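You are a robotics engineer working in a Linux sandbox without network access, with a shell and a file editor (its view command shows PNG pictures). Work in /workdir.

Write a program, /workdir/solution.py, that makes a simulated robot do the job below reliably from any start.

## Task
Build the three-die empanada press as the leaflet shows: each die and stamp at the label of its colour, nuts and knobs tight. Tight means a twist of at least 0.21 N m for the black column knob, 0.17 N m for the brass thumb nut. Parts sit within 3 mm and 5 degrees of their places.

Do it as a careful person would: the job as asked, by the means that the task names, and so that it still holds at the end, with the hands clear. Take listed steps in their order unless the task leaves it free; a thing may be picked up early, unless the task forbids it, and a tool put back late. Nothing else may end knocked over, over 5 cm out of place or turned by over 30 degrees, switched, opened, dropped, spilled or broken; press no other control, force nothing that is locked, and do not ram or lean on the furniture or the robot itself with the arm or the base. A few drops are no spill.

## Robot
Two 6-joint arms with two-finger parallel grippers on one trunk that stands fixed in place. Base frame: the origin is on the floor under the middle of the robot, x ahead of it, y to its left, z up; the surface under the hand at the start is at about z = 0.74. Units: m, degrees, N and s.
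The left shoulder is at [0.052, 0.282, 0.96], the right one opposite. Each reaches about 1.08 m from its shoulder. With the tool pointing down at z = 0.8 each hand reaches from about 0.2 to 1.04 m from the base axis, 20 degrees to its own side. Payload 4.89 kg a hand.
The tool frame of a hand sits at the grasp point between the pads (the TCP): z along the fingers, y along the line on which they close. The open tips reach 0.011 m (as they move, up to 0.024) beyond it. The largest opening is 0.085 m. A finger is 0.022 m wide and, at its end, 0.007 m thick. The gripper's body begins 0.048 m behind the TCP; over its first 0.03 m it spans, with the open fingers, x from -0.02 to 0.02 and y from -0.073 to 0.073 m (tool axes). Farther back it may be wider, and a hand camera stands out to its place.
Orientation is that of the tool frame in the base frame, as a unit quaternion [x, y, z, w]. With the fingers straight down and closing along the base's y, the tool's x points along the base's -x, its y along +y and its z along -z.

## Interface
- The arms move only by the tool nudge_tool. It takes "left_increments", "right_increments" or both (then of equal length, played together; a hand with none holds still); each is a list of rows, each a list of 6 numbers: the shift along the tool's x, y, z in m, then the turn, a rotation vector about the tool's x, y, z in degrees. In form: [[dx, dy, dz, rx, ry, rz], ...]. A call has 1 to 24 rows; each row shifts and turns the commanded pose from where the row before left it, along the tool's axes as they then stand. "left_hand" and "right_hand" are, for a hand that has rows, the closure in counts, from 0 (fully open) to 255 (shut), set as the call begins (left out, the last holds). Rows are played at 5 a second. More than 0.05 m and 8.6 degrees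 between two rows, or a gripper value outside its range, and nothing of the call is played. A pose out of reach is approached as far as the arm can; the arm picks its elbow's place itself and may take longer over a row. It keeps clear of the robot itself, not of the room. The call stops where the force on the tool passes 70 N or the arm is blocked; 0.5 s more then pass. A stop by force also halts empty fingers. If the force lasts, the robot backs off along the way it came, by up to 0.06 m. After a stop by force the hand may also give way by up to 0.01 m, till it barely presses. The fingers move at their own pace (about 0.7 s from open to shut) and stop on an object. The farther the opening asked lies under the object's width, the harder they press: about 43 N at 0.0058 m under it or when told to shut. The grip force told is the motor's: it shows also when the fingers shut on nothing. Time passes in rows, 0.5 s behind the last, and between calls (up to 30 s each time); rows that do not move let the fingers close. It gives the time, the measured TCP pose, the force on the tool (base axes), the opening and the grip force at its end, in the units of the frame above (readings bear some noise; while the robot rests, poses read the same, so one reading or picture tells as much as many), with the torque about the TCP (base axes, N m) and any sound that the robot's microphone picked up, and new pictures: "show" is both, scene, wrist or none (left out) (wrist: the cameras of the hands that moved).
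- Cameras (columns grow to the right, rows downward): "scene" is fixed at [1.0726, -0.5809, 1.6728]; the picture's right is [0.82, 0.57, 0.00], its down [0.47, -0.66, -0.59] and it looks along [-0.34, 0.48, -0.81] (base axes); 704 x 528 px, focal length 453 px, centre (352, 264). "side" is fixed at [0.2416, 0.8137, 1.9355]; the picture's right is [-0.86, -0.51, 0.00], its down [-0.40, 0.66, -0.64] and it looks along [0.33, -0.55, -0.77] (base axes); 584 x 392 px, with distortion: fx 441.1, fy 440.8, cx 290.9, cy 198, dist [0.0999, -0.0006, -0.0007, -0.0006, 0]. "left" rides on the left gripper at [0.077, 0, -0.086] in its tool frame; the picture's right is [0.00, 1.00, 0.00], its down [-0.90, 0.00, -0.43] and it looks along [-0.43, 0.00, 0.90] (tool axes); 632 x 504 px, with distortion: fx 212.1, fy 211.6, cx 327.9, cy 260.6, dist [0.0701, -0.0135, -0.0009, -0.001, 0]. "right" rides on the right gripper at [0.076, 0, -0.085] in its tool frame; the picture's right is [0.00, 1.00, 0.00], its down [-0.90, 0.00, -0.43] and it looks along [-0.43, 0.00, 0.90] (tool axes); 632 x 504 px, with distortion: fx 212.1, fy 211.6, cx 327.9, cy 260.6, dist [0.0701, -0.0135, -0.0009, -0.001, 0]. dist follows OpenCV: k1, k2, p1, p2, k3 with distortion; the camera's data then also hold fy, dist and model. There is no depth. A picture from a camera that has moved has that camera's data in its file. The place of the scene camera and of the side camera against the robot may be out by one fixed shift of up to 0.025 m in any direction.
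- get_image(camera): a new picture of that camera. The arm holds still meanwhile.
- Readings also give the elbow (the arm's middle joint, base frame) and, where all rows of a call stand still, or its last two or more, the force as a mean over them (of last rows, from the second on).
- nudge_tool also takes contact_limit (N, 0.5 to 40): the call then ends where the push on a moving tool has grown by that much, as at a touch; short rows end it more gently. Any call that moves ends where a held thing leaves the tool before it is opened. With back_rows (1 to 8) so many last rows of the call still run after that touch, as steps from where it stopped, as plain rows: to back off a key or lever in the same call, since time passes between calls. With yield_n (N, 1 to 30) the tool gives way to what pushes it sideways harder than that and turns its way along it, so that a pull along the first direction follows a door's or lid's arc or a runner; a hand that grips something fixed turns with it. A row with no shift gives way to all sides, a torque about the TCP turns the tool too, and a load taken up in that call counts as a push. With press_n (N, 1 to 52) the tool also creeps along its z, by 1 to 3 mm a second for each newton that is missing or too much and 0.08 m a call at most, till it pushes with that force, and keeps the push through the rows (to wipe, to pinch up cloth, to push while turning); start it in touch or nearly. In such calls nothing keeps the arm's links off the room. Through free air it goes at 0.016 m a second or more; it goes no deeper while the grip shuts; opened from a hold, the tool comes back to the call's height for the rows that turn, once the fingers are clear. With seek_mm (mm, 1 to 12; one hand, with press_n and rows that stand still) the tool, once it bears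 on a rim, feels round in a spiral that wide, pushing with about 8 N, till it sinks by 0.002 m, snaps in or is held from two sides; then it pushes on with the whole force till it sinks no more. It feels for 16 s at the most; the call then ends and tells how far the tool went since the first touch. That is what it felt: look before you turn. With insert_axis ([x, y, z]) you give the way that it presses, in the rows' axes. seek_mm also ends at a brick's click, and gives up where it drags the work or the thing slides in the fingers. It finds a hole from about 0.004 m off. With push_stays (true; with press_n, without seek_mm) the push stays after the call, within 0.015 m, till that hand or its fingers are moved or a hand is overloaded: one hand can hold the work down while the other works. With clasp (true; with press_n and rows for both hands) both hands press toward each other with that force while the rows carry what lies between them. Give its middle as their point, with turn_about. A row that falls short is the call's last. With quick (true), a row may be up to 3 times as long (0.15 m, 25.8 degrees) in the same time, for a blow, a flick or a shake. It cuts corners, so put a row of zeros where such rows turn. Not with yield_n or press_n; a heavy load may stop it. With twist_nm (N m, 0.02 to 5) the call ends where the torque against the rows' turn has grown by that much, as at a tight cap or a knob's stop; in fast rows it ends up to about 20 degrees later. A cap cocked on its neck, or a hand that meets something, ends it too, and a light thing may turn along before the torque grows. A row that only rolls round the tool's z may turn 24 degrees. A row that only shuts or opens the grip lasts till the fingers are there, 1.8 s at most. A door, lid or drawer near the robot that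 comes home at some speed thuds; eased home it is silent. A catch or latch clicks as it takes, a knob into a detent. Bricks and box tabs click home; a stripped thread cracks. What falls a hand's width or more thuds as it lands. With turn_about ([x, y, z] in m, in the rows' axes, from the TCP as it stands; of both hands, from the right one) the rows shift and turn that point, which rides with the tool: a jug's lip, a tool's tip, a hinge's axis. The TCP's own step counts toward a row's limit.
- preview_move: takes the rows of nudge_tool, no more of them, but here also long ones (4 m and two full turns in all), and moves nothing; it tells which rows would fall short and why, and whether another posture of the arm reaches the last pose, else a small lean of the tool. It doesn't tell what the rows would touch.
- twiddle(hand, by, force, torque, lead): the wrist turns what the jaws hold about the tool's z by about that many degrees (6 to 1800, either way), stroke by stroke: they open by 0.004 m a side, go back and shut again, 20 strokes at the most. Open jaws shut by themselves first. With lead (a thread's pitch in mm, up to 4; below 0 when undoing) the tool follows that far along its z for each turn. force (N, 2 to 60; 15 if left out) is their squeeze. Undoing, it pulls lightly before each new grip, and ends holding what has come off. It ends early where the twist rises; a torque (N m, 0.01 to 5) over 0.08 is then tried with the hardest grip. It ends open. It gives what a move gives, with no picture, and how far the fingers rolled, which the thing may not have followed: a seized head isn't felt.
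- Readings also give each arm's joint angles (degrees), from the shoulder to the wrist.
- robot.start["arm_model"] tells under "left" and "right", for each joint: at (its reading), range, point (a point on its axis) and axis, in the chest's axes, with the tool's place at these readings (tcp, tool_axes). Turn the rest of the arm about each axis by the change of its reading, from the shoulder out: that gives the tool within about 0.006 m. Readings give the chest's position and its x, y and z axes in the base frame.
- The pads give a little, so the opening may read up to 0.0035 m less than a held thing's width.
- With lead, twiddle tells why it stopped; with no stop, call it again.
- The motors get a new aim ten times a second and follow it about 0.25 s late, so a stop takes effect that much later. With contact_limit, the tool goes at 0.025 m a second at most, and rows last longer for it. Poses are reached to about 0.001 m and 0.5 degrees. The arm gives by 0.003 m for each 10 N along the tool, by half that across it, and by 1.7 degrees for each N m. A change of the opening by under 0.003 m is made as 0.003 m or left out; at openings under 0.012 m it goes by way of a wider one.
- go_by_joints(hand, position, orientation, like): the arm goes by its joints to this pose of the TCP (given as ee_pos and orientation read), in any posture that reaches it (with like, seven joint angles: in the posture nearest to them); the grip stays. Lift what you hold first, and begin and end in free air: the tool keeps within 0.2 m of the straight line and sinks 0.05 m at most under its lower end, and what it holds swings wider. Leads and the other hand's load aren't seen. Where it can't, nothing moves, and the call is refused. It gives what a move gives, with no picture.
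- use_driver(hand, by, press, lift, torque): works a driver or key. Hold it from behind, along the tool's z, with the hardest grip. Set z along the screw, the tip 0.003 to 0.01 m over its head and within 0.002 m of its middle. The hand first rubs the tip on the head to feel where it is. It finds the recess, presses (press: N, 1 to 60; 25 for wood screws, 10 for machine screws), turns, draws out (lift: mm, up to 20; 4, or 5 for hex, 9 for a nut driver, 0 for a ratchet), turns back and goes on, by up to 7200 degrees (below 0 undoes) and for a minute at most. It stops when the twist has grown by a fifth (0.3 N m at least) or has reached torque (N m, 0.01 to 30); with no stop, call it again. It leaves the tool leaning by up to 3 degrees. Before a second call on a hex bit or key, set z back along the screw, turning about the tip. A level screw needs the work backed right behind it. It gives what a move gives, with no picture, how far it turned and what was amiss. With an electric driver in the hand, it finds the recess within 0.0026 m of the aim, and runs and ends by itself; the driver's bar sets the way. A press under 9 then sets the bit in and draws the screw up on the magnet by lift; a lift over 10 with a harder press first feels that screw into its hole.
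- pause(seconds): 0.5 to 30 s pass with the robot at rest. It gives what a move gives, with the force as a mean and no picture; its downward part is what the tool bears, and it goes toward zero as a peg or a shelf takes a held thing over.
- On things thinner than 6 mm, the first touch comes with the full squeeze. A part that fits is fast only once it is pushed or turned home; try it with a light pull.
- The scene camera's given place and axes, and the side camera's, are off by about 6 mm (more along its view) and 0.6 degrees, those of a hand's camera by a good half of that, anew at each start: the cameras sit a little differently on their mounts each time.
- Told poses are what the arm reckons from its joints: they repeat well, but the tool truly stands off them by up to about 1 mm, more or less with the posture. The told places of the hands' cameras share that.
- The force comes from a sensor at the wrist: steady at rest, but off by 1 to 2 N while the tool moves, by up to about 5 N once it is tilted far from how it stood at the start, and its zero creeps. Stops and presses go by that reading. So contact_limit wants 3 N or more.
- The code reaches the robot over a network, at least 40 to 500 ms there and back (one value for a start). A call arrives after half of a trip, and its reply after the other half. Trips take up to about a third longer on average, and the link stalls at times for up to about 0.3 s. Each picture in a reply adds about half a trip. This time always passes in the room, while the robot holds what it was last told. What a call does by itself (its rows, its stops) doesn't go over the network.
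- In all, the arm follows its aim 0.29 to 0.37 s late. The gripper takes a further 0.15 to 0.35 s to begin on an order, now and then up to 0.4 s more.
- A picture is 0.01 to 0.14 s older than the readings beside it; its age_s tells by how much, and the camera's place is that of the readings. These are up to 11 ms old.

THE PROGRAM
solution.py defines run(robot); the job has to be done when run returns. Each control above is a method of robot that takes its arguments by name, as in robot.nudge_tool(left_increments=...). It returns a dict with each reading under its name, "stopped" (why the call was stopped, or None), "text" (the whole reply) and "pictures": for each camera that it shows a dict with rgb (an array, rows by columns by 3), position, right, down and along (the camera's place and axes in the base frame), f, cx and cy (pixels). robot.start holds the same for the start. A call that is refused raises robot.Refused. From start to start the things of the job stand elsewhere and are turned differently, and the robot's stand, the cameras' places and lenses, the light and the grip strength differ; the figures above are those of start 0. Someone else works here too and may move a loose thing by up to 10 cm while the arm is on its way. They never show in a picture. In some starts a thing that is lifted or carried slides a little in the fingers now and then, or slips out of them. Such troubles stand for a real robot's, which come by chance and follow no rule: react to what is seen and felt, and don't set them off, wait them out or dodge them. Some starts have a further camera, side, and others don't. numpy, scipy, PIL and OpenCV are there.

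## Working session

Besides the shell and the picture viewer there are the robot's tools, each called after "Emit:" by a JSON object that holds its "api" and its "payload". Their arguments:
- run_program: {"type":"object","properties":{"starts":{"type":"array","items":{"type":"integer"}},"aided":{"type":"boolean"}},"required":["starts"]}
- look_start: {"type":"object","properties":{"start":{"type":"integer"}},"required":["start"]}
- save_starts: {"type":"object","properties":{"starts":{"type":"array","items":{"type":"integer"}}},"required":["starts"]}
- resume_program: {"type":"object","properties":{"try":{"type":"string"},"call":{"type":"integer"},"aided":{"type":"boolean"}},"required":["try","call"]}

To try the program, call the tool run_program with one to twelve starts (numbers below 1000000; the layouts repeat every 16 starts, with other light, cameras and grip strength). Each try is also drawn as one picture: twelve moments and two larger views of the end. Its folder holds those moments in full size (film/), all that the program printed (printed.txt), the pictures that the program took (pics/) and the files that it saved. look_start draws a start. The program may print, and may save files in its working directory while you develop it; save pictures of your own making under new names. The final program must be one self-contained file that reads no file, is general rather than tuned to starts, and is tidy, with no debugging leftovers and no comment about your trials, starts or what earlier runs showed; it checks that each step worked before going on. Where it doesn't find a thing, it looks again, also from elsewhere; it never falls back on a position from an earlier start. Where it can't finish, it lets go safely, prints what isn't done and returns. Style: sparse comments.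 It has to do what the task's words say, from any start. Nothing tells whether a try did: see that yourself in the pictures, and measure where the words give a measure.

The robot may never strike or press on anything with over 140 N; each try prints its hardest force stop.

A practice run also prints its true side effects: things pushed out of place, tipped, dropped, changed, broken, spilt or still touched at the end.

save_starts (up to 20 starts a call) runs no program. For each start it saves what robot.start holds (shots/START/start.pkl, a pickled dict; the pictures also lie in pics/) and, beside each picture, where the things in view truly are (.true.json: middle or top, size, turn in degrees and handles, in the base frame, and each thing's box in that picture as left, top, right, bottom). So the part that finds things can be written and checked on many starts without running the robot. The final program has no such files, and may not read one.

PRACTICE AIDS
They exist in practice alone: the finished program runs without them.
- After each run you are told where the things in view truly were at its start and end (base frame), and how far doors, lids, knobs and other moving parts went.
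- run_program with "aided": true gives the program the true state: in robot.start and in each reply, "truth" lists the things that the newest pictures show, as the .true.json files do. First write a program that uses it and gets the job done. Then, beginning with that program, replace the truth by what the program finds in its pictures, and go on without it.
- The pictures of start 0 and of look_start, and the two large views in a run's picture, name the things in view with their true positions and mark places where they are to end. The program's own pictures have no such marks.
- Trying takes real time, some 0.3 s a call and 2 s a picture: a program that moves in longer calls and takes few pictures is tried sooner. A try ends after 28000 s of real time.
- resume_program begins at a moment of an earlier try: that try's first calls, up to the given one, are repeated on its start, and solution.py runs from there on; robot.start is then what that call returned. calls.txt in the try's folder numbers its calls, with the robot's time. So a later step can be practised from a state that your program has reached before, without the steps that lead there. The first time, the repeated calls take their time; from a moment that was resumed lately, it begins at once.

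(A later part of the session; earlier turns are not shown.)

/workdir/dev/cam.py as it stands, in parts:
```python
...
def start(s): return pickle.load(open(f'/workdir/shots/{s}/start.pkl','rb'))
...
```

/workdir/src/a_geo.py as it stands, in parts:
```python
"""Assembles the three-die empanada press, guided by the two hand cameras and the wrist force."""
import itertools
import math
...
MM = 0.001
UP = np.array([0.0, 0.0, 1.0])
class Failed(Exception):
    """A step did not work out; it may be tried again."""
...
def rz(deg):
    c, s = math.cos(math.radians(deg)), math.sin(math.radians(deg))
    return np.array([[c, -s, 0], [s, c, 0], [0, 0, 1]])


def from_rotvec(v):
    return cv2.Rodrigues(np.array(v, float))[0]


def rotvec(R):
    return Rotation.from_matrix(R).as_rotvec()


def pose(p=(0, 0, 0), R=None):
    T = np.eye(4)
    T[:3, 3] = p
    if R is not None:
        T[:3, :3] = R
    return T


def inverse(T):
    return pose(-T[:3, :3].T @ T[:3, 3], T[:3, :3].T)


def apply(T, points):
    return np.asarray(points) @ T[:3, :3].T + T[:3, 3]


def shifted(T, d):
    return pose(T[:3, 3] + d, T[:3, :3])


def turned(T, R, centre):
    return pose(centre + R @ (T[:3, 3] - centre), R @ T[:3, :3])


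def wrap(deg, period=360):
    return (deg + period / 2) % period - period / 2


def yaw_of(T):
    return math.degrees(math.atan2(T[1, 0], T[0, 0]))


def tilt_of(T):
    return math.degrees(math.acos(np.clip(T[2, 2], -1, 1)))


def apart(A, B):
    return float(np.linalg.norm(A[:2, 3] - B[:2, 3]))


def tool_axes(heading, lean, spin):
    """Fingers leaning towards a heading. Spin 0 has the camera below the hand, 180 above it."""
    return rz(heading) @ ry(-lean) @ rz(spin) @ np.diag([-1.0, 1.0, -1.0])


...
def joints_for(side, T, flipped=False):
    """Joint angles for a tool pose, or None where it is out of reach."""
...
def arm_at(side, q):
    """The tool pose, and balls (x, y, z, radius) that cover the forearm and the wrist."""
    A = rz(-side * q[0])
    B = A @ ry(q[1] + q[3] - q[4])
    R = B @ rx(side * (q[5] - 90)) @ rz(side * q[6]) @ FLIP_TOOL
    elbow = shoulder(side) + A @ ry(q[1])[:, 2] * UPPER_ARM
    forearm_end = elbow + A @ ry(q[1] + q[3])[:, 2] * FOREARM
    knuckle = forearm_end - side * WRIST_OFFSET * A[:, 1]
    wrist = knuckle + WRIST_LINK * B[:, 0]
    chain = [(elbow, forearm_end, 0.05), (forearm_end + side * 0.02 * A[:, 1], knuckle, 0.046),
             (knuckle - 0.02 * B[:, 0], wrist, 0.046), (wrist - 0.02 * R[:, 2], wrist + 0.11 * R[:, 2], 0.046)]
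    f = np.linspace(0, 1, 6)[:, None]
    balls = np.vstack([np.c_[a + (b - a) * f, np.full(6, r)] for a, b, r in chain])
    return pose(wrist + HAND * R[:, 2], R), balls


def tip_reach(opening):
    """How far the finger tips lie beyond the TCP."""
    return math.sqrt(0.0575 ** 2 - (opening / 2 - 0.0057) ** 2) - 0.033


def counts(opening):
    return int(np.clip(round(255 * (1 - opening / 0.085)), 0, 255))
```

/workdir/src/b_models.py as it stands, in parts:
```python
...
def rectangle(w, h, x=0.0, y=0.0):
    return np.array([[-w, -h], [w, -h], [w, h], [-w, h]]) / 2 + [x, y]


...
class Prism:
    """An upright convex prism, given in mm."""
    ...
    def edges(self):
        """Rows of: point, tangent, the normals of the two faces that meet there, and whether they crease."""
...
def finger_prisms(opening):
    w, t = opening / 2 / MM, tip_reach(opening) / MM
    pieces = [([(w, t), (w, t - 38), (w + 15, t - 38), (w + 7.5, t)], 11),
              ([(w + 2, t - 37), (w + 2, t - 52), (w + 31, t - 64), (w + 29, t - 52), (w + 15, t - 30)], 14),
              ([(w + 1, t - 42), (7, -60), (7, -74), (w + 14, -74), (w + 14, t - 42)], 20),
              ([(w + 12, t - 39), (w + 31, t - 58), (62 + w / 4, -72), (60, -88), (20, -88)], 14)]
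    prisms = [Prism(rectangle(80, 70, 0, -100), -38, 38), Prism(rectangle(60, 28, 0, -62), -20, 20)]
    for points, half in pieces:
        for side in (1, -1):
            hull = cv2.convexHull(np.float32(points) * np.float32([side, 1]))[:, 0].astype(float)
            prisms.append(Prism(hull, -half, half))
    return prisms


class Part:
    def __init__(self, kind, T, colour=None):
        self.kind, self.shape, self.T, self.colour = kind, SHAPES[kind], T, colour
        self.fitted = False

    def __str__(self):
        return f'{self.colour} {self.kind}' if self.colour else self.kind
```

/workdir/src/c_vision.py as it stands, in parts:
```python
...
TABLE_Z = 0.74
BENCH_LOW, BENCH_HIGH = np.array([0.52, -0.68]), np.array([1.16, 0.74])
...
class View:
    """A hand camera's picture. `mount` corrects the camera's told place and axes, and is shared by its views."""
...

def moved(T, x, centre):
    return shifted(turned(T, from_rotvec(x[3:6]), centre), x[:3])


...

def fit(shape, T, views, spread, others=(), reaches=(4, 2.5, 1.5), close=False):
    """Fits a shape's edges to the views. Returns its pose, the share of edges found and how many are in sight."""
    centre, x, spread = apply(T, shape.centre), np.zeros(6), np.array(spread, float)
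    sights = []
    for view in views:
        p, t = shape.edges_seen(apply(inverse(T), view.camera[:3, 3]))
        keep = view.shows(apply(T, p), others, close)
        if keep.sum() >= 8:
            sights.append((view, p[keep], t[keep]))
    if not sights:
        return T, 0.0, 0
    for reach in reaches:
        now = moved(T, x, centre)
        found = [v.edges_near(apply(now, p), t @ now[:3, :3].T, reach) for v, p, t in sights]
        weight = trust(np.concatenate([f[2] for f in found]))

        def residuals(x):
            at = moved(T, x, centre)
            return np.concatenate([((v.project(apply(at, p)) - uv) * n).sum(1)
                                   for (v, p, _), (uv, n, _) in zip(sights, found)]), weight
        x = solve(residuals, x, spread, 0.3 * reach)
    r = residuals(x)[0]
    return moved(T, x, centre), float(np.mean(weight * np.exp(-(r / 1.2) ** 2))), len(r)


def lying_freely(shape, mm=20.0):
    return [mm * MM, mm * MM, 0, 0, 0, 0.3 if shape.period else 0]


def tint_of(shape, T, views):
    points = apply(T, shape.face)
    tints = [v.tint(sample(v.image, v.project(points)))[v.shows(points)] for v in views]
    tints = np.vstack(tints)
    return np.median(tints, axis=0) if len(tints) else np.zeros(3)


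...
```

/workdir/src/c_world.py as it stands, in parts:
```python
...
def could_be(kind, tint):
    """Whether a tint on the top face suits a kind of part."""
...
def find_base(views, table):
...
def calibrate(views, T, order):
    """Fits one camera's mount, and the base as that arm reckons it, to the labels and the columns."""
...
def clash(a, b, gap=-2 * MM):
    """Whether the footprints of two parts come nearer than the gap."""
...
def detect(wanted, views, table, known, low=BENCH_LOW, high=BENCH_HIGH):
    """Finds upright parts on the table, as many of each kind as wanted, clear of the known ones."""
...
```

```bash
cd /workdir/src; python3 - <<'EOF'
s=open('b_models.py').read()
s=s.replace("Prism(rectangle(80, 70, 0, -100), -38, 38), Prism(rectangle(60, 28, 0, -62), -20, 20)","Prism(rectangle(76, 56, 0, -106), -38, 38), Prism(rectangle(60, 30, 0, -63), -20, 20)")
s=s.replace("""class Part:
""","""@functools.lru_cache(maxsize=None)
def hand_balls(opening_mm):
    \"\"\"Points on the gripper and balls around its camera, as rows (x, y, z, radius) in the tool frame.\"\"\"
    balls = [[0.075, y, -0.102, 0.03] for y in (-0.015, 0.015)] + [[0.045, 0, -0.115, 0.025]]
    for prism in finger_prisms(opening_mm * MM):
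        step = 5.6 * MM if prism.z1 < 12 * MM else 10 * MM
        ring = np.vstack([np.linspace(a, b, math.ceil(np.linalg.norm(b - a) / step), endpoint=False)
                          for a, b in zip(prism.polygon, np.roll(prism.polygon, -1, 0))])
        for x in np.linspace(prism.z0, prism.z1, math.ceil((prism.z1 - prism.z0) / step) + 1):
            balls += [[x, y, z, 0] for y, z in ring]
    return np.array(balls)


class Part:
""")
open('b_models.py','w').write(s)
s=open('a_geo.py').read()
s=s.replace("import itertools","import functools\nimport itertools")
s=s.replace("(knuckle - 0.02 * B[:, 0], wrist, 0.046)","(knuckle - 0.03 * B[:, 0], wrist, 0.047)")
s=s.replace("""def wrap(deg""","""def spun(T, deg, centre):
    return turned(T, rz(deg), centre)


def between(A, B, step, turn):
    \"\"\"Poses from just after A up to B, no more than a step and a turn (degrees) apart.\"\"\"
    d, v = B[:3, 3] - A[:3, 3], rotvec(A[:3, :3].T @ B[:3, :3])
    n = max(1, math.ceil(max(np.linalg.norm(d) / step, math.degrees(np.linalg.norm(v)) / turn) - 1e-6))
    return [pose(A[:3, 3] + d * k / n, A[:3, :3] @ from_rotvec(v * k / n)) for k in range(1, n + 1)]


def wrap(deg""")
open('a_geo.py','w').write(s)
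EOF
cat > d_arm.py <<'EOF'

# ---------------------------------------------------------------- moving an arm

SHUT, WIDE = 0.0, 0.085


class Dropped(Failed):
    """The part has left the fingers."""


class Link:
    """The robot and its latest reply."""

    def __init__(self, robot):
        self.robot, self.reply = robot, robot.start

    def call(self, control, **arguments):
        try:
            self.reply = getattr(self.robot, control)(**arguments)
        except self.robot.Refused as refusal:
            raise Failed(f'the robot refused a move ({refusal})')
        return self.reply


class Arm:
    def __init__(self, link, name):
        self.link, self.name, self.side = link, name, 1 if name == 'left' else -1
        self.mount = np.zeros(6)
        self.frames = {}
        self.flipped = self.parked = False
        self.aim = self.tool
        self.held = self.in_hand = self.held_width = None

    def read(self, key):
        return self.link.reply[f'{self.name}_{key}']

    @property
    def tool(self):
        return pose(self.read('ee_pos'), Rotation.from_quat(self.read('orientation')).as_matrix())

    @property
    def opening(self):
        return float(np.clip(self.read('grip_width'), SHUT, WIDE))

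    @property
    def force(self):
        return np.array(self.link.reply.get(f'{self.name}_mean force') or self.read('wrist_force'))

    def joints(self, T):
        return joints_for(self.side, T, self.flipped)

    def view(self):
        return View(self.link.reply['pictures'][self.name], self.tool, self.opening, self.mount)

    def play(self, poses, opening=None, rest=0, look=False, **options):
        """Moves through the poses, after setting the grip. Returns why it stopped early, if it did."""
        step, turn = (0.09, 20) if options.get('quick') else (0.046, 8.5)
        path = [self.aim] * (1 if opening is None else 2)
        for T in poses:
            path += between(path[-1], T, step, turn)
        path += [path[-1]] * max(rest, 2 * look, 2 - len(path))
        if opening is not None:
            options[f'{self.name}_hand'] = counts(opening)
        self.parked = False
        for first in range(0, len(path) - 1, 24):
            piece = path[first:first + 25]
            steps = [inverse(a) @ b for a, b in zip(piece, piece[1:])]
            rows = [np.round(np.r_[s[:3, 3], np.degrees(rotvec(s[:3, :3]))], 7).tolist() for s in steps]
            if look and first + 25 >= len(path):
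                options['show'] = 'wrist'
            stopped = self.link.call('nudge_tool', **{f'{self.name}_increments': rows}, **options)['stopped']
            self.aim = piece[-1]
            if stopped:
                self.aim = self.nearest(piece)
            if 'press_n' in options or self.distance(self.aim) > 6 * MM:
                self.aim = self.tool
                if not stopped and 'press_n' not in options:
                    stopped = 'the hand fell short of its aim'
            if self.held and opening in (None, SHUT) and self.opening < min(self.held_width - 5 * MM,
                                                                           0.6 * self.held_width):
                part, self.held = self.held, None
                part.T = self.tool @ self.in_hand
                raise Dropped(f'the {part} slipped out of the {self.name} hand')
            if stopped:
                return stopped
        return None

    def distance(self, T):
        off = inverse(T) @ self.tool
        return np.linalg.norm(off[:3, 3]) + 0.1 * np.linalg.norm(rotvec(off[:3, :3]))

    def nearest(self, path):
        a, b = min(zip(path, path[1:]), key=lambda ends: self.distance(ends[0]) + self.distance(ends[1]))
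        return min([a] + between(a, b, max(0.2 * MM, np.linalg.norm((b - a)[:3, 3]) / 30), 0.3), key=self.distance)

    def move(self, poses, **options):
        """A move through free air; returns the view at its end where one is asked for."""
        stopped = self.play(poses, **options)
        if stopped:
            raise Failed(f'the {self.name} arm was stopped: {stopped}')
        return self.view() if options.get('look') else None

    def trimmed(self, goal, gain=1.0):
        """Takes the present error off the next move, so that the measured pose ends at the goal."""
        error = self.tool @ inverse(self.aim)
        self.aim = pose(self.aim[:3, 3] + gain * (self.tool - self.aim)[:3, 3],
                        from_rotvec(gain * rotvec(error[:3, :3])) @ self.aim[:3, :3])
        return goal

    def feel(self, goal, limit=5.0, step=3 * MM, **options):
        """Goes straight to the goal unless it touches something. Returns whether it touched."""
        return self.play(between(self.aim, goal, step, 2), contact_limit=limit, **options) is not None

    def down_axis(self):
        return np.round(self.aim[:3, :3].T @ -UP, 5).tolist()

    def change_wrist(self, T, flipped):
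        q = joints_for(self.side, T, flipped)
        if q is None:
            raise Failed('no posture for turning the wrist over')
        self.link.call('go_by_joints', hand=self.name, position=T[:3, 3].tolist(),
                       orientation=Rotation.from_matrix(T[:3, :3]).as_quat().tolist(), like=q.tolist())
        self.flipped, self.aim, self.parked = self.read('joint angles')[5] < 0, self.tool, False
        if self.flipped != flipped or self.distance(T) > 10 * MM:
            raise Failed('the wrist did not turn over')

EOF
cat > e_plan.py <<'EOF'

# ---------------------------------------------------------------- planning

ALL_ROUND = tuple(range(-180, 180, 15))
ACROSS_STUD = (60, 75, 85, 95, 105, 120, -60, -75, -85, -95, -105, -120)
# Per kind: where the pads meet (x, y), the height of their lowest corner, the width there (all mm),
# and the headings of the hand against the part.
GRIPS = {
    'die': [((0, -3), 11, 76, (90, -90)), ((0, 0), 6, 48, (0, 180))],
    'pad': [((0, 10), 6, 53.2, (90, -90)), ((0, 0), 2.5, 26.8, (0, 180))],
    'spring': [((0, 0), 33, 22, ALL_ROUND)],
    'platen': [((x, 0), 22, 5.7, ACROSS_STUD) for x in (-40, 40)],
    'collar': [((0, 0), 1.5, 26, ALL_ROUND)],
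    'knob': [((0, 0), 7, 32, ALL_ROUND)],
    'stamp': [((0, 0), 23.5, 28, ALL_ROUND)],
    'bar': [((x, 0), 1.5, 24, (0, 180)) for x in (-70, 70, 0)],
    'nut': [((0, 0), 5, 24, ALL_ROUND)],
}
SHALLOW_DIE_GRIP = [((0, -3), 14, 76, (90,))]
# The lean and spin of the hand, and what they cost: the camera sees best from above the part.
STANCES = ((45, 180, 0), (35, 180, 0.1), (52, 180, 0.5), (22, 180, 0.6), (10, 180, 0.9), (30, 0, 1.2), (15, 0, 1.1),
           (0, 0, 1.0))


def pads_at(point, heading, lean, spin, width):
    """The tool pose that has the pads' lowest corner level with the point, and the point between them."""
    R, lying = tool_axes(heading, lean, spin), tool_axes(heading, lean, 0)
    corner = tip_reach(width) * R[:, 2] + 11 * MM * lying[:, 0]
    back = 11 * MM * max(0.0, 1 - lean / 45) * rz(heading)[:, 0]
    return pose(np.asarray(point) - back - corner, R)


class Grip:
    """A way for one arm to hold a part: G is the tool's pose in the part's frame."""

    def __init__(self, arm, G, width, cost, family=None, heading=0):
        self.arm, self.G, self.width, self.cost, self.family, self.heading = arm, G, width, cost, family, heading
        self.opening = min(WIDE, width + 14 * MM)


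def grips_of(arms, table):
    return [Grip(arm, pads_at(np.r_[xy, z] * MM, heading, lean, spin, width * MM), width * MM, cost,
                 (arm.name, xy, z, lean, spin), heading)
            for arm in arms for xy, z, width, headings in table for lean, spin, cost in STANCES
            for heading in headings]


class Room:
    """What stands where, and which poses and ways are free."""

    def __init__(self, arms):
        self.arms, self.parts, self.base, self.table, self.spots = arms, [], None, TABLE_Z, []

    def others(self, *parts):
        held = [arm.held for arm in self.arms]
        return [p for p in self.parts + [self.base] if p and p not in parts and p not in held]

    def gap(self, balls, parts):
        """The least distance from the balls to these parts and to the leaflet behind the base."""
        gap = 1.0
        low = (balls[:, :3] - balls[:, 3:]).min(0)
        high = (balls[:, :3] + balls[:, 3:]).max(0)
        for part in parts:
            reach = part.shape.radius + part.shape.height + 0.03
            if (part.T[:3, 3] < low - reach).any() or (part.T[:3, 3] > high + reach).any():
                continue
            points = apply(inverse(part.T), balls[:, :3])
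            for prism in part.shape.prisms:
                near = (np.maximum(prism.low - points, points - prism.high).max(1) - balls[:, 3]) < 0.03
                if near.any():
                    gap = min(gap, (prism.distance(points[near]) - balls[near, 3]).min())
        if self.base:
            p = apply(inverse(self.base.T), balls[:, :3])
            leaflet = np.maximum(0.89 * (0.105 + 0.5 * p[:, 2] - p[:, 1]), np.abs(p[:, 0]) - 0.3)
            gap = min(gap, (leaflet - balls[:, 3]).min())
        return gap

    def body(self, arm, T, q, opening):
        hand = hand_balls(round(opening / MM))
        return np.c_[apply(T, hand[:, :3]), hand[:, 3]], arm_at(arm.side, q)[1]

    def free(self, arm, T, opening, parts, margin, floor=0.0, load=None):
        """The joint angles for this pose, if the arm and its load keep the margin from the parts there."""
        q = arm.joints(T)
        if q is None:
            return None
        hand, links = self.body(arm, T, q, opening)
        if load is not None:
            hand = np.vstack([hand, np.c_[apply(T, load), np.zeros(len(load))]])
        if (hand[:, 2] - hand[:, 3]).min() < self.table + floor or (links[:, 2] - links[:, 3]).min() < self.table + 0.012:
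            return None
        return q if self.gap(hand, parts) > margin and self.gap(links, parts) > max(margin, 4 * MM) else None

    def way(self, arm, start, goal, opening, part=None, in_hand=None):
        """Poses that lead up from the start, across, and down to the goal, as low as is safe."""
        parts, load = self.others(part), None
        if part:
            load = apply(in_hand, np.vstack([part.shape.edges[:, :3], part.shape.corners]))
        for height in np.arange(min(start[2, 3], goal[2, 3]), 1.13, 0.02):
            a, b = (shifted(T, UP * max(0, height - T[2, 3])) for T in (start, goal))
            qa, qb = (self.free(arm, T, opening, parts, 0.014, 0.02, load) for T in (a, b))
            if qa is None or qb is None:
                continue
            for path in self.crossings(arm, a, b, qa, qb, part is not None):
                if all(self.free(arm, T, opening, parts, 0.014, 0.02, load) is not None for T in path):
                    return (between(start, a, 0.025, 8) + [a] + path[(len(path) + 1) % 2::2] + [b]
                            + between(b, goal, 0.025, 8))
        return None

    def crossings(self, arm, a, b, qa, qb, loaded):
        """Ways from a to b: straight with the load kept level, or else by the joints."""
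        turn = b[:3, :3] @ a[:3, :3].T
        if loaded and turn[2, 2] > 0.97:
            for yaw in sorted((yaw_of(turn) + k for k in (-360, 0, 360)), key=abs)[:2]:
                rest = rotvec(rz(-yaw) @ turn)
                n = math.ceil(max(np.linalg.norm((b - a)[:3, 3]) / 0.021, abs(yaw) / 4, 1))
                path = [pose(a[:3, 3] + (b - a)[:3, 3] * f, rz(yaw * f) @ from_rotvec(rest * f) @ a[:3, :3])
                        for f in np.arange(1, n + 1) / n]
                q = [qa] + [arm.joints(T) for T in path]
                if all(j is not None for j in q) and np.abs(np.diff(q, axis=0)).max() < 30:
                    yield path
                    return
        else:
            turning = np.linalg.norm((qb - qa)[[0, 5, 6]]) + abs((qb - qa) @ [0, 1, 0, 1, -1, 0, 0])
            reach = np.linalg.norm((b - a)[:3, 3]) / (0.021 if loaded else 0.03)
            n = math.ceil(max(reach, turning / (4 if loaded else 9), 1))
            yield [arm_at(arm.side, qa + (qb - qa) * k / n)[0] for k in range(1, n + 1)]

    def rated(self, grips, T, part, margin, lift=0.0):
        """Those grips that can take or leave the part at this pose, cheapest first, with their cost."""
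        parts, options = self.others(part), []
        for grip in grips:
            tool = shifted(T @ grip.G, UP * lift)
            q = grip.arm.joints(tool)
            if q is not None and grip.arm.joints(shifted(tool, UP * 0.06)) is not None:
                strain = max(0, 35 - q[3]) / 15 + max(0, abs(q[6]) - 167) / 5 + abs(q[5] - 90) / 90
                options.append((grip.cost + strain, grip, tool))
        for cost, grip, tool in sorted(options, key=lambda o: o[0]):
            if all(self.free(grip.arm, tool, w, parts, margin) is not None for w in (grip.opening, grip.width)):
                yield cost, grip

    def carries(self, part, grip, source, target):
        return self.way(grip.arm, source @ grip.G, target @ grip.G, grip.width, part, inverse(grip.G)) is not None

    def plan(self, part, seat):
        """A grip for the part, the pose to bring it to, and whether that is its seat or a spot for regripping."""
        finals = list(self.rated(grips_of(seat.arms, seat.grips), seat.T, part, 0.4 * MM, seat.release))
        if not finals:
            raise Failed(f'no hand reaches the place of the {part}')
        takes = list(self.rated(grips_of(self.arms, GRIPS[part.kind] + seat.grips[:seat.special]), part.T, part,
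                                0.4 * MM if part.T[2, 3] > self.table + 0.01 else 4 * MM))
        pairs = []
        for (cost, take), (more, final) in itertools.product(takes, finals):
            twist = final.heading - take.heading
            if take.family == final.family and (not seat.period or twist % seat.period == 0):
                target = seat.T @ pose(R=rz(twist))
                pairs.append((cost + 2 * more + abs(wrap(yaw_of(target) - yaw_of(part.T))) / 150, take, target))
        for _, take, target in sorted(pairs, key=lambda p: p[0])[:40]:
            if self.carries(part, take, part.T, shifted(target, UP * (seat.entry + 6 * MM))):
                return take, target, True
        return (*self.regrip(part, seat, takes, finals), False)

    def vacant(self, part, near):
        """Level poses of the part on bare table, nearest first."""
        for xy in sorted(self.spots, key=lambda xy: np.linalg.norm(xy - near)):
            yield pose(np.r_[xy, self.table])

    def has_room(self, part, T):
        trial = Part(part.kind, T)
        corners = apply(T, part.shape.corners)[:, :2]
        on_table = all(cv2.pointPolygonTest(self.bench, (float(x), float(y)), True) > -5 * MM for x, y in corners)
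        return on_table and not any(clash(trial, other, 0.02) for other in self.others(part))

    def regrip(self, part, seat, takes, finals):
        by_arm = [[f for _, f in finals if f.arm is arm][:4] for arm in self.arms]
        finals = [f for _, f in finals if any(f in group for group in by_arm)]
        takes = sorted(takes, key=lambda t: t[0] + 1.5 * t[1].family[3] / 45)
        takes = [t for _, t in takes]
        near = (part.T[:2, 3] + seat.T[:2, 3]) / 2 - [0.08, 0]
        tried = 0
        for spot in self.vacant(part, near):
            for final, swing in itertools.product(finals, (0, 20, -20, 40, -40)):
                T = spot @ pose(R=rz(yaw_of(seat.T) + swing))
                if not self.has_room(part, T) or not list(self.rated([final], T, part, 10 * MM)):
                    continue
                if not self.carries(part, final, T, shifted(seat.T, UP * (seat.entry + 6 * MM))):
                    continue
                tried += 1
                for twist in np.arange(0, 360, seat.period or 45):
                    there = T @ pose(R=rz(twist))
                    for _, take in itertools.islice(self.rated(takes[:60], there, part, 6 * MM), 4):
                        if self.carries(part, take, part.T, there):
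                            return take, there
                if tried > 60:
                    break
        raise Failed(f'no way to take the {part}')


class Seat:
    """Where a part goes: in the frame of its support, with the height at which it first meets its guides."""

    def __init__(self, support, xyz, entry, sure, release=0.0, period=0, grips=None, arms=None):
        self.support, self.local = support, pose(xyz)
        self.entry, self.sure, self.release, self.period = entry * MM, sure * MM, release * MM, period
        self.grips, self.special, self.arms, self.T = grips, len(grips or ()), arms, None

EOF
```

```text
(no output)
```

```bash
cd /workdir/src; python3 - <<'EOF'
s=open('c_vision.py').read()
s=s.replace('''def moved(T, x, centre):
    return shifted(turned(T, from_rotvec(x[3:6]), centre), x[:3])''','''def moved(T, x, centre, axes=np.eye(3)):
    return shifted(turned(T, from_rotvec(axes @ x[3:6]), centre), axes @ x[:3])''')
s=s.replace("reaches=(4, 2.5, 1.5), close=False):","reaches=(4, 2.5, 1.5), close=False, axes=np.eye(3)):")
s=s.replace("moved(T, x, centre)\n","moved(T, x, centre, axes)\n").replace("return moved(T, x, centre), float","return moved(T, x, centre, axes), float")
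s=s.replace("def lying_freely(shape, mm=20.0):\n    return [mm * MM, mm * MM, 0, 0, 0, 0.3 if shape.period else 0]","""def leeway(mm, degrees):
    return np.r_[np.array(mm) * MM, np.radians(degrees)]


def lying_freely(shape):
    return leeway((20, 20, 0), (0, 0, 15 if shape.period else 0))""")
open('c_vision.py','w').write(s)
EOF
cat > f_job.py <<'EOF'

# ---------------------------------------------------------------- handling parts

class Handler:
    """Looks for parts, takes them and puts them into their seats."""

    def __init__(self, robot):
        self.link = Link(robot)
        self.arms = [Arm(self.link, 'left'), Arm(self.link, 'right')]
        self.room = Room(self.arms)
        self.flavours = None

    def note(self, *words):
        pass

    def partner(self, arm):
        return self.arms[arm is self.arms[0]]

    def go(self, arm, goal, opening=None, alone=True, **options):
        if alone:
            self.park(self.partner(arm))
        width = max(arm.opening, opening or 0)
        path = self.room.way(arm, arm.aim, goal, width, arm.held, arm.in_hand)
        if path is None and not arm.held and not arm.flipped:
            rest = self.resting(arm)
            legs = [self.room.way(arm, a, b, width) for a, b in ((arm.aim, rest), (rest, goal))]
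            path = legs[0] + legs[1] if all(legs) else None
        if path is None:
            raise Failed(f'no free way for the {arm.name} arm')
        return arm.move(path, opening=opening, quick=not arm.held, **options)

    def resting(self, arm):
        q = joints_for(arm.side, pose([0.55, 0.54 * arm.side, 1.03], tool_axes(10 * arm.side, 15, 0)))
        q[6] = np.clip(arm.read('joint angles')[6], -165, 165)
        return arm_at(arm.side, q)[0]

    def park(self, arm):
        if not arm.parked:
            self.go(arm, self.resting(arm), alone=False)
            arm.parked = True

    def look_from(self, arm, point, heading, lean, spin, **options):
        """A view from about this pose, or None where the arm cannot get there."""
        for swing in (0, 10, 20, -10, 30, -20):
            T = pose(point, tool_axes(heading + swing * arm.side, lean, spin))
            if self.room.free(arm, T, WIDE, self.room.others(), 0.015, 0.022) is not None:
                return self.go(arm, T, WIDE if arm.opening < 0.08 else None, look=True, **options)
        return None

    # ------------------------------------------------------------ survey

    def survey(self):
        room, views = self.room, {arm: [] for arm in self.arms}
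        room.table = TABLE_Z + 0.055

        def look(arm, *where, **options):
            view = self.look_from(arm, *where, **options)
            if view:
                views[arm].append(view)

        def all_views():
            return [view for arm in self.arms for view in views[arm]]

        for x, lean in ((0.72, 12), (0.8, 25)):
            for arm, y in itertools.product(self.arms, (0.2, 0.48)):
                look(arm, [x, 0.03 + y * arm.side, 1.0], 0, lean, 0, alone=False)
                arm.parked = True
            found = find_base(all_views(), TABLE_Z)
            if found:
                break
        else:
            raise Failed('the base of the press is not in sight')
        base, self.flavours = found
        room.base = Part('base', base)
        room.base.fitted = True
        facing = yaw_of(base) + 90
        for arm in self.arms:
            for across, back, z, heading, lean, spin in (
                    (0.06, 0.07, 0.14, 0, 25, 0), (0.11, 0.04, 0.16, 0, 20, -90), (0.08, 0.11, 0.105, 10, 45, 180),
                    (-0.05, 0.11, 0.105, 0, 45, 180)):
                look(arm, apply(base, [-across * arm.side, -back, z]), facing + heading * arm.side, lean,
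                     spin * arm.side)
            for y in (0.18, 0.46):
                look(arm, [0.61, 0.03 + y * arm.side, 0.98], 15 * arm.side, 25, 180)
            arm.parked = True
            arm.frames['base'], error = calibrate(views[arm], base, self.flavours)
            self.note('cal', arm.name, arm.frames['base'][:3, 3] / MM, yaw_of(arm.frames['base']), error,
                      arm.mount[:3] / MM, np.degrees(arm.mount[3:]))
        a, b = (arm.frames['base'] for arm in self.arms)
        room.base.T = between(a, b, 1, 90)[0]
        room.base.T[:3, 3] = (a + b)[:3, 3] / 2
        room.table = room.base.T[2, 3]
        room.parts = detect(STOCK, all_views(), room.table, [room.base])
        room.mark_bench()

    # ------------------------------------------------------------ keeping track

    def refit(self, part, views, reaches=(7, 4, 2.5, 1.5)):
        """Updates the pose of a part that lies on the table. Returns whether it is still there."""
        T, share, count = fit(part.shape, part.T, views, lying_freely(part.shape), self.room.others(part), reaches)
        self.note('refit', part, (T - part.T)[:2, 3] / MM, wrap(yaw_of(T) - yaw_of(part.T)), share, count)
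        if share < 0.5 or not could_be(part.kind, tint_of(part.shape, T, views)):
            return False
        part.T = T
        return True

    def find_again(self, part):
        """Looks for a part that is not where it was, first nearby and then all over the table."""
        room, centre, views = self.room, part.T[:2, 3].copy(), []
        known = room.others(part)
        sides = sorted(self.arms, key=lambda a: -a.side * centre[1])
        x, y = min(max(centre[0] - 0.16, 0.55), 0.82), centre[1]
        nearby = [(sides[0], x, y + dy) for dy in (0, 0.13, -0.13)]
        far = [(arm, x, 0.03 + y * arm.side) for arm in sides for x, y in ((0.6, 0.12), (0.8, 0.3), (0.6, 0.48))]
        for k, (arm, x, y) in enumerate(nearby + far):
            view = self.look_from(arm, [x, y, 0.96], 10 * arm.side, 25, 180)
            if view is None:
                continue
            views.append(view)
            low, high = (centre - 0.22, centre + 0.22) if k < len(nearby) else (BENCH_LOW, BENCH_HIGH)
            for other in detect({part.kind: STOCK[part.kind]}, views, room.table, known, low, high):
                if other.colour == part.colour:
                    self.note('found', part, other.T[:2, 3], other.info)
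                    part.T = other.T
                    return
        raise Failed(f'the {part} is not in sight')

    def check_hold(self, arm, view):
        """Measures how the part sits in the fingers."""
        part = arm.held
        T = view.tool @ arm.in_hand
        closing = view.tool[:3, 1]
        axes = rz(math.degrees(math.atan2(closing[1], closing[0])) - 90)
        twist = {'pad': 3, 'platen': 2}.get(part.kind, 0.3 if part.shape.period else 0)
        spread = leeway((3, 0.4, 1.5), (0.5, 2, twist))
        seen, share, count = fit(part.shape, T, [view], spread, close=True, axes=axes)
        self.note('hold', part, (seen - T)[:3, 3] @ axes / MM, np.degrees(rotvec((seen @ inverse(T))[:3, :3])) @ axes,
                  share, count)
        if share > 0.45:
            if tilt_of(seen) < 2.5:
                seen = turned(seen, rz(yaw_of(seen)) @ seen[:3, :3].T, apply(seen, part.shape.centre))
            arm.in_hand = inverse(view.tool) @ seen

    # ------------------------------------------------------------ taking and leaving

    def take(self, part, seat):
        """Brings the part into a hand that can reach the seat. Returns that arm and the part's target pose."""
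        for _ in range(8):
            grip, target, direct = self.room.plan(part, seat)
            arm, was = grip.arm, part.T
            self.note('plan', part, grip.family, grip.heading, 'direct' if direct else target[:2, 3])
            view = self.go(arm, shifted(part.T @ grip.G, UP * 0.045), WIDE, look=True)
            if not self.refit(part, [view]):
                self.find_again(part)
                continue
            if apart(was, part.T) > 4 * MM:
                continue
            self.grasp(part, grip)
            if direct:
                return arm, target
            self.set_down(arm, target)
        raise Failed(f'the {part} could not be taken')

    def grasp(self, part, grip):
        arm, goal = grip.arm, part.T @ grip.G
        top = part.T[2, 3] + part.shape.height
        arm.move([shifted(goal, UP * np.clip(top - goal[2, 3] + 0.032, 0.012, 0.04))], opening=grip.opening)
        if arm.feel(arm.trimmed(goal), 6, 4.5 * MM) and arm.tool[2, 3] > goal[2, 3] + 3 * MM:
            arm.move([shifted(goal, UP * 0.05)])
            raise Failed(f'the fingers met something above the {part}')
        arm.move([], opening=SHUT)
        self.note('grasp', part, (arm.tool - goal)[:3, 3] / MM, arm.opening / MM, arm.force)
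        if not -4 * MM < arm.opening - grip.width < 2.5 * MM or arm.opening < 2 * MM:
            arm.move([shifted(goal, UP * 0.05)], opening=grip.opening)
            raise Failed(f'the fingers missed the {part}')
        arm.held, arm.held_width, arm.in_hand = part, arm.opening, inverse(arm.tool) @ part.T
        arm.in_hand[1, 3] = inverse(grip.G)[1, 3]

    def let_go(self, arm, rise=0.04, **options):
        part, arm.held = arm.held, None
        part.T = arm.tool @ arm.in_hand
        return arm.move(between(arm.aim, shifted(arm.aim, UP * rise), 0.015, 8),
                        opening=min(WIDE, arm.held_width + 10 * MM), **options)

    def set_down(self, arm, T):
        part, goal = arm.held, T @ inverse(arm.in_hand)
        self.go(arm, shifted(goal, UP * 0.012))
        arm.feel(shifted(goal, -UP * 2 * MM), 4, 2 * MM)
        self.let_go(arm)
        part.T = pose(np.r_[part.T[:2, 3], self.room.table], rz(yaw_of(part.T)))

    def insert(self, arm, seat, target):
        """Lowers the held part into its seat, feeling for it where it does not go straight in."""
        part = arm.held
        target = arm.frames[seat.support] @ seat.local @ inverse(seat.T) @ target

        def above(height):
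            return shifted(target @ inverse(arm.in_hand), UP * height)

        def gap():
            return (arm.tool @ arm.in_hand)[2, 3] - target[2, 3]

        self.check_hold(arm, self.go(arm, above(seat.entry + 9 * MM), look=True))
        arm.move([arm.trimmed(above(seat.entry + 5 * MM))])
        if apart(arm.tool, arm.aim) > 0.35 * MM:
            arm.move([arm.trimmed(above(seat.entry + 3 * MM), 0.7)])
        self.note('aim', (arm.tool - arm.aim)[:3, 3] / MM)
        arm.feel(arm.trimmed(above(seat.release or -1.5 * MM), 0.5), 5, (4 if seat.entry > 0.025 else 2) * MM)
        self.note('down', gap() / MM, (arm.tool @ arm.in_hand - target)[:2, 3] / MM, arm.force)
        for _ in range(3):
            before = gap()
            if before < seat.release + 1.8 * MM:
                break
            arm.play([], rest=2, press_n=8, seek_mm=4, insert_axis=arm.down_axis())
            self.note('seek', gap() / MM, (arm.tool @ arm.in_hand - target)[:2, 3] / MM, arm.force)
            if gap() > before - MM:
                break
        if gap() > seat.sure:
            arm.move([above(seat.entry + 9 * MM)])
            raise Failed(f'the {part} did not go in')
        return target

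    def inspect(self, part, target, view):
        spread = leeway((2, 2, 3), (3, 3, 3 if part.shape.period else 0))
        T, share, count = fit(part.shape, target, [view], spread, self.room.others(part))
        self.note('inspect', part, (T - target)[:3, 3] / MM, tilt_of(T), wrap(yaw_of(T) - yaw_of(target)), share, count)

    def tamp(self, arm, point, force=8):
        """Presses on a point with the shut finger tips. Returns how far above it they came to rest."""
        heading = math.degrees(math.atan2(*arm.aim[1::-1, 2]))
        lean = math.degrees(math.acos(-arm.aim[2, 2]))
        goal = pads_at(point, heading, lean, 180 if arm.aim[2, 0] > 0 else 0, SHUT)
        arm.move([shifted(goal, UP * 0.02)], opening=SHUT)
        arm.feel(shifted(goal, -UP * 5 * MM), force, 2.5 * MM)
        height = arm.tool[2, 3] - goal[2, 3]
        self.note('tamp', height / MM, arm.force)
        arm.move([shifted(goal, UP * 0.03)])
        return height

EOF
cat > g_steps.py <<'EOF'

# ---------------------------------------------------------------- the job

class Job(Handler):
    def seat(self, kind, support, x, y, z, entry, sure, **more):
        seat = Seat(support, (x, y * MM, z * MM), entry, sure, **more)
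        seat.grips, seat.arms = seat.grips or GRIPS[kind], seat.arms or self.arms
        seat.T = self.arms[0].frames[support] @ seat.local
        return seat

    def choose(self, kind, seat, colour=None):
        loose = [p for p in self.room.parts if p.kind == kind and not p.fitted and colour in (None, p.colour)]
        if not loose:
            raise Failed(f'no loose {kind} is in sight')
        return max(loose, key=lambda p: -apply(inverse(self.room.base.T), p.T[:3, 3])[0])

    def place(self, kind, seat, colour=None, tamp=None):
        part = self.choose(kind, seat, colour)
        arm, target = self.take(part, seat)
        target = self.insert(arm, seat, target)
        view = self.let_go(arm, look=True)
        part.T, part.fitted = target, True
        self.inspect(part, target, view)
        if tamp:
            self.tamp(arm, apply(target, np.array(tamp) * MM))
        return part

    def die(self, k):
        shallow = dict(release=6.5, grips=SHALLOW_DIE_GRIP) if k == 1 else {}
        seat = self.seat('die', 'base', STATIONS[k], 0, 18, 7, 8 if k == 1 else 3.5, period=360, **shallow)
        self.place('die', seat, self.flavours[k], (0, -17, 20) if k == 1 else None)

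    def pad(self, k):
        self.place('pad', self.seat('pad', 'base', STATIONS[k], 3, 28, 10, 8, release=5.5, period=360),
                   tamp=(0, 2, 12))

    def spring(self, k):
        self.place('spring', self.seat('spring', 'base', COLUMNS[k], 0, 18, 85, 10))

    def platen(self):
        self.place('platen', self.seat('platen', 'base', 0, 0, 69, 31, 6, period=360))

    def collar(self, k):
        self.place('collar', self.seat('collar', 'base', COLUMNS[k], 0, 83, 20, 10))

    def steps(self):
        return ([('look the table over', self.survey, ())]
                + [(f'die {k + 1}', self.die, (k,)) for k in (0, 2, 1)]
                + [(f'pad {k + 1}', self.pad, (k,)) for k in range(3)]
                + [(f'spring {k + 1}', self.spring, (k,)) for k in range(2)]
                + [('platen', self.platen, ())]
                + [(f'collar {k + 1}', self.collar, (k,)) for k in range(2)])

    def build(self, first=0):
        for name, step, arguments in self.steps()[first:]:
            step(*arguments)
            self.done(name)

    def done(self, name):
        print('done:', name)


def run(robot):
    Job(robot).build()
EOF
python3 - <<'EOF'
s=open('/workdir/src/e_plan.py').read()
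s=s.replace('''    def gap(self, balls, parts):''','''    def mark_bench(self):
        """Takes the table to reach as far as things stand on it, and lays out spots for regripping."""
        corners = np.vstack([apply(p.T, p.shape.corners) for p in self.others()])
        self.bench = cv2.convexHull(np.float32(corners[:, :2]))
        grid = np.mgrid[BENCH_LOW[0]:self.base.T[0, 3]:0.03, BENCH_LOW[1]:BENCH_HIGH[1]:0.03].reshape(2, -1).T
        self.spots = [xy for xy in grid if cv2.pointPolygonTest(self.bench, tuple(map(float, xy)), True) > 0.015]

    def gap(self, balls, parts):''')
open('/workdir/src/e_plan.py','w').write(s)
EOF
cat > ../dev/hook.py <<'EOF'


# ---- development hooks (not part of the final program)
import pickle, os, time, traceback, glob, json
CFG=json.load(open('/workdir/dev/cfg.json'))
def fmt(w):
    if isinstance(w,np.ndarray): return '['+' '.join('%.4g'%round(float(x),3 if np.abs(w).max()<1.2 and len(w)==2 else 2 if np.abs(w).max()<1 else 1) for x in w.ravel())+']'
    if isinstance(w,(float,np.floating)): return '%.2f'%w
    if isinstance(w,tuple): return '('+','.join(fmt(x) for x in w)+')'
    return str(w)
N=[0];LOG=[None]
def _note(self,*w):
    LOG[0].write('%d %.0f '%(N[0],self.link.reply['time'])+' '.join(fmt(x) for x in w)+'\n');LOG[0].flush()
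Handler.note=_note
_call=Link.call
def call(self,control,**a):
    r=_call(self,control,**a);N[0]+=1
    ex=[l for l in r['text'].split('\n') if not l.startswith(('left_','right_','chest','time','left joints','right joints')) and 'changed by as much as was asked' not in l]
    if ex: LOG[0].write('%d    ! %s\n'%(N[0],' | '.join(ex)[:230]))
    return r
Link.call=call
_view=Arm.view
def view(self):
    v=_view(self);os.makedirs('v',exist_ok=True)
    pic=dict(self.link.reply['pictures'][self.name]);cv2.imwrite('v/%03d.png'%N[0],np.asarray(pic.pop('rgb'))[...,2::-1])
    room=JOB[0].room
    pickle.dump(dict(pic=pic,tool=v.tool,opening=v.opening,mount=self.mount.copy(),arm=self.name,in_hand=self.in_hand,held=self.held and self.held.kind,parts=[(p.kind,p.T,p.colour,p.fitted) for p in room.others()]),open('v/%03d.pkl'%N[0],'wb'))
    return v
Arm.view=view
JOB=[None]
def dump(job,name):
    r=job.room
    st=dict(n=N[0],step=job.index,flav=job.flavours,table=r.table,base=r.base.T,bench=r.bench,spots=r.spots,parts=[{k:v for k,v in p.__dict__.items() if k!='shape'} for p in r.parts],
      arms=[dict(mount=a.mount,frames=a.frames,parked=a.parked,aim=a.aim,flipped=a.flipped) for a in job.arms])
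    pickle.dump(st,open('state_%03d.pkl'%N[0],'wb'))
def restore(job,st):
    r=job.room;job.flavours=st['flav'];r.table=st['table'];r.base=Part('base',st['base']);r.base.fitted=True;r.bench=st['bench'];r.spots=st['spots']
    for d in st['parts']:
        p=Part(d['kind'],d['T']);p.__dict__.update(d);r.parts.append(p)
    for a,d in zip(job.arms,st['arms']): a.__dict__.update(d)
    N[0]=st['n'];job.index=st['step']
def _done(self,name):
    self.index+=1;self.note('DONE',name,'cpu %.0f'%time.process_time());dump(self,name)
    if name==CFG.get('until'): raise KeyboardInterrupt
Job.done=_done
def run(robot):
    LOG[0]=open('log.txt','w');job=JOB[0]=Job(robot);job.index=0
    if robot.start['time']>0:
        best=None
        for f in glob.glob('/workdir/runs/*/state_*.pkl'):
            st=pickle.load(open(f,'rb'))
            d=sum(np.linalg.norm(a['aim'][:3,3]-b.tool[:3,3]) for a,b in zip(st['arms'],job.arms))
            if any(f.startswith('/workdir/runs/%s/state_%03d'%tuple(x)) for x in CFG.get('resume',[])) and (best is None or d<best[0]): best=(d,st,f)
        restore(job,best[1]);job.note('resumed',best[2],best[0])
    try:
        if CFG.get('script'): exec(open('/workdir/dev/'+CFG['script']).read(),dict(globals(),job=job,robot=robot))
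        else: job.build(job.index)
    except KeyboardInterrupt: pass
    except Exception:
        LOG[0].write(traceback.format_exc()[-900:]);print(traceback.format_exc()[-200:])
    LOG[0].close()
EOF
cat > ../dev/mk.sh <<'EOF'
#!/bin/bash
# usage: mk.sh '<cfg json>'
cd /workdir; echo "${1:-{\}}" > dev/cfg.json; cat src/[a-z]_*.py dev/hook.py > solution.py; python3 -c "import ast;ast.parse(open('solution.py').read())"; cat dev/cfg.json
EOF
chmod +x ../dev/mk.sh; ../dev/mk.sh '{"until":"look the table over"}'
cat > ../dev/fake.py <<'EOF'
# kinematic dry run of the planner on the true layouts
import glob,json,pickle,sys,time
for f in sorted(glob.glob('/workdir/src/[a-z]_*.py')): exec(compile(open(f).read(),f,'exec'))
class Fake:
    Refused=RuntimeError
    def __init__(s,st): s.start=dict(st);s.r=dict(st);s.rows=0;s.calls=0
    def nudge_tool(s,**k):
        r=s.r=dict(s.r);r['stopped']=None;s.calls+=1
        for n,sg in (('left',1),('right',-1)):
            if n+'_increments' in k:
                T=s.__dict__.get(n,pose(r[n+'_ee_pos'],Rotation.from_quat(r[n+'_orientation']).as_matrix()));s.rows+=len(k[n+'_increments'])
                for row in k[n+'_increments']:
                    lim=3 if k.get('quick') else 1
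                    assert np.linalg.norm(row[:3])<0.05*lim and np.linalg.norm(row[3:])<8.6*lim,row
                    T=T@pose(row[:3],from_rotvec(np.radians(row[3:])));q=joints_for(sg,T,s.__dict__.get(n+'f',False))
                    if q is None: print('  IK!',n,T[:3,3].round(3))
                    else:
                        if abs(q[6]-r[n+'_joint angles'][6])>40: print('  JUMP',n,q,r[n+'_joint angles'])
                        r[n+'_joint angles']=q
                s.__dict__[n]=T;r[n+'_ee_pos']=T[:3,3];r[n+'_orientation']=Rotation.from_matrix(T[:3,:3]).as_quat()
                if n+'_hand' in k: r[n+'_grip_width']=s.width if k[n+'_hand']==255 else 0.085*(1-k[n+'_hand']/255)
        return r
    def go_by_joints(s,hand,position,orientation,like):
        r=s.r=dict(s.r);s.__dict__[hand]=pose(position,Rotation.from_quat(orientation).as_matrix());s.__dict__[hand+'f']=like[5]<0
        r[hand+'_ee_pos']=position;r[hand+'_orientation']=orientation;r[hand+'_joint angles']=like;return r
EOF
```

```text
{"until":"look the table over"}
```

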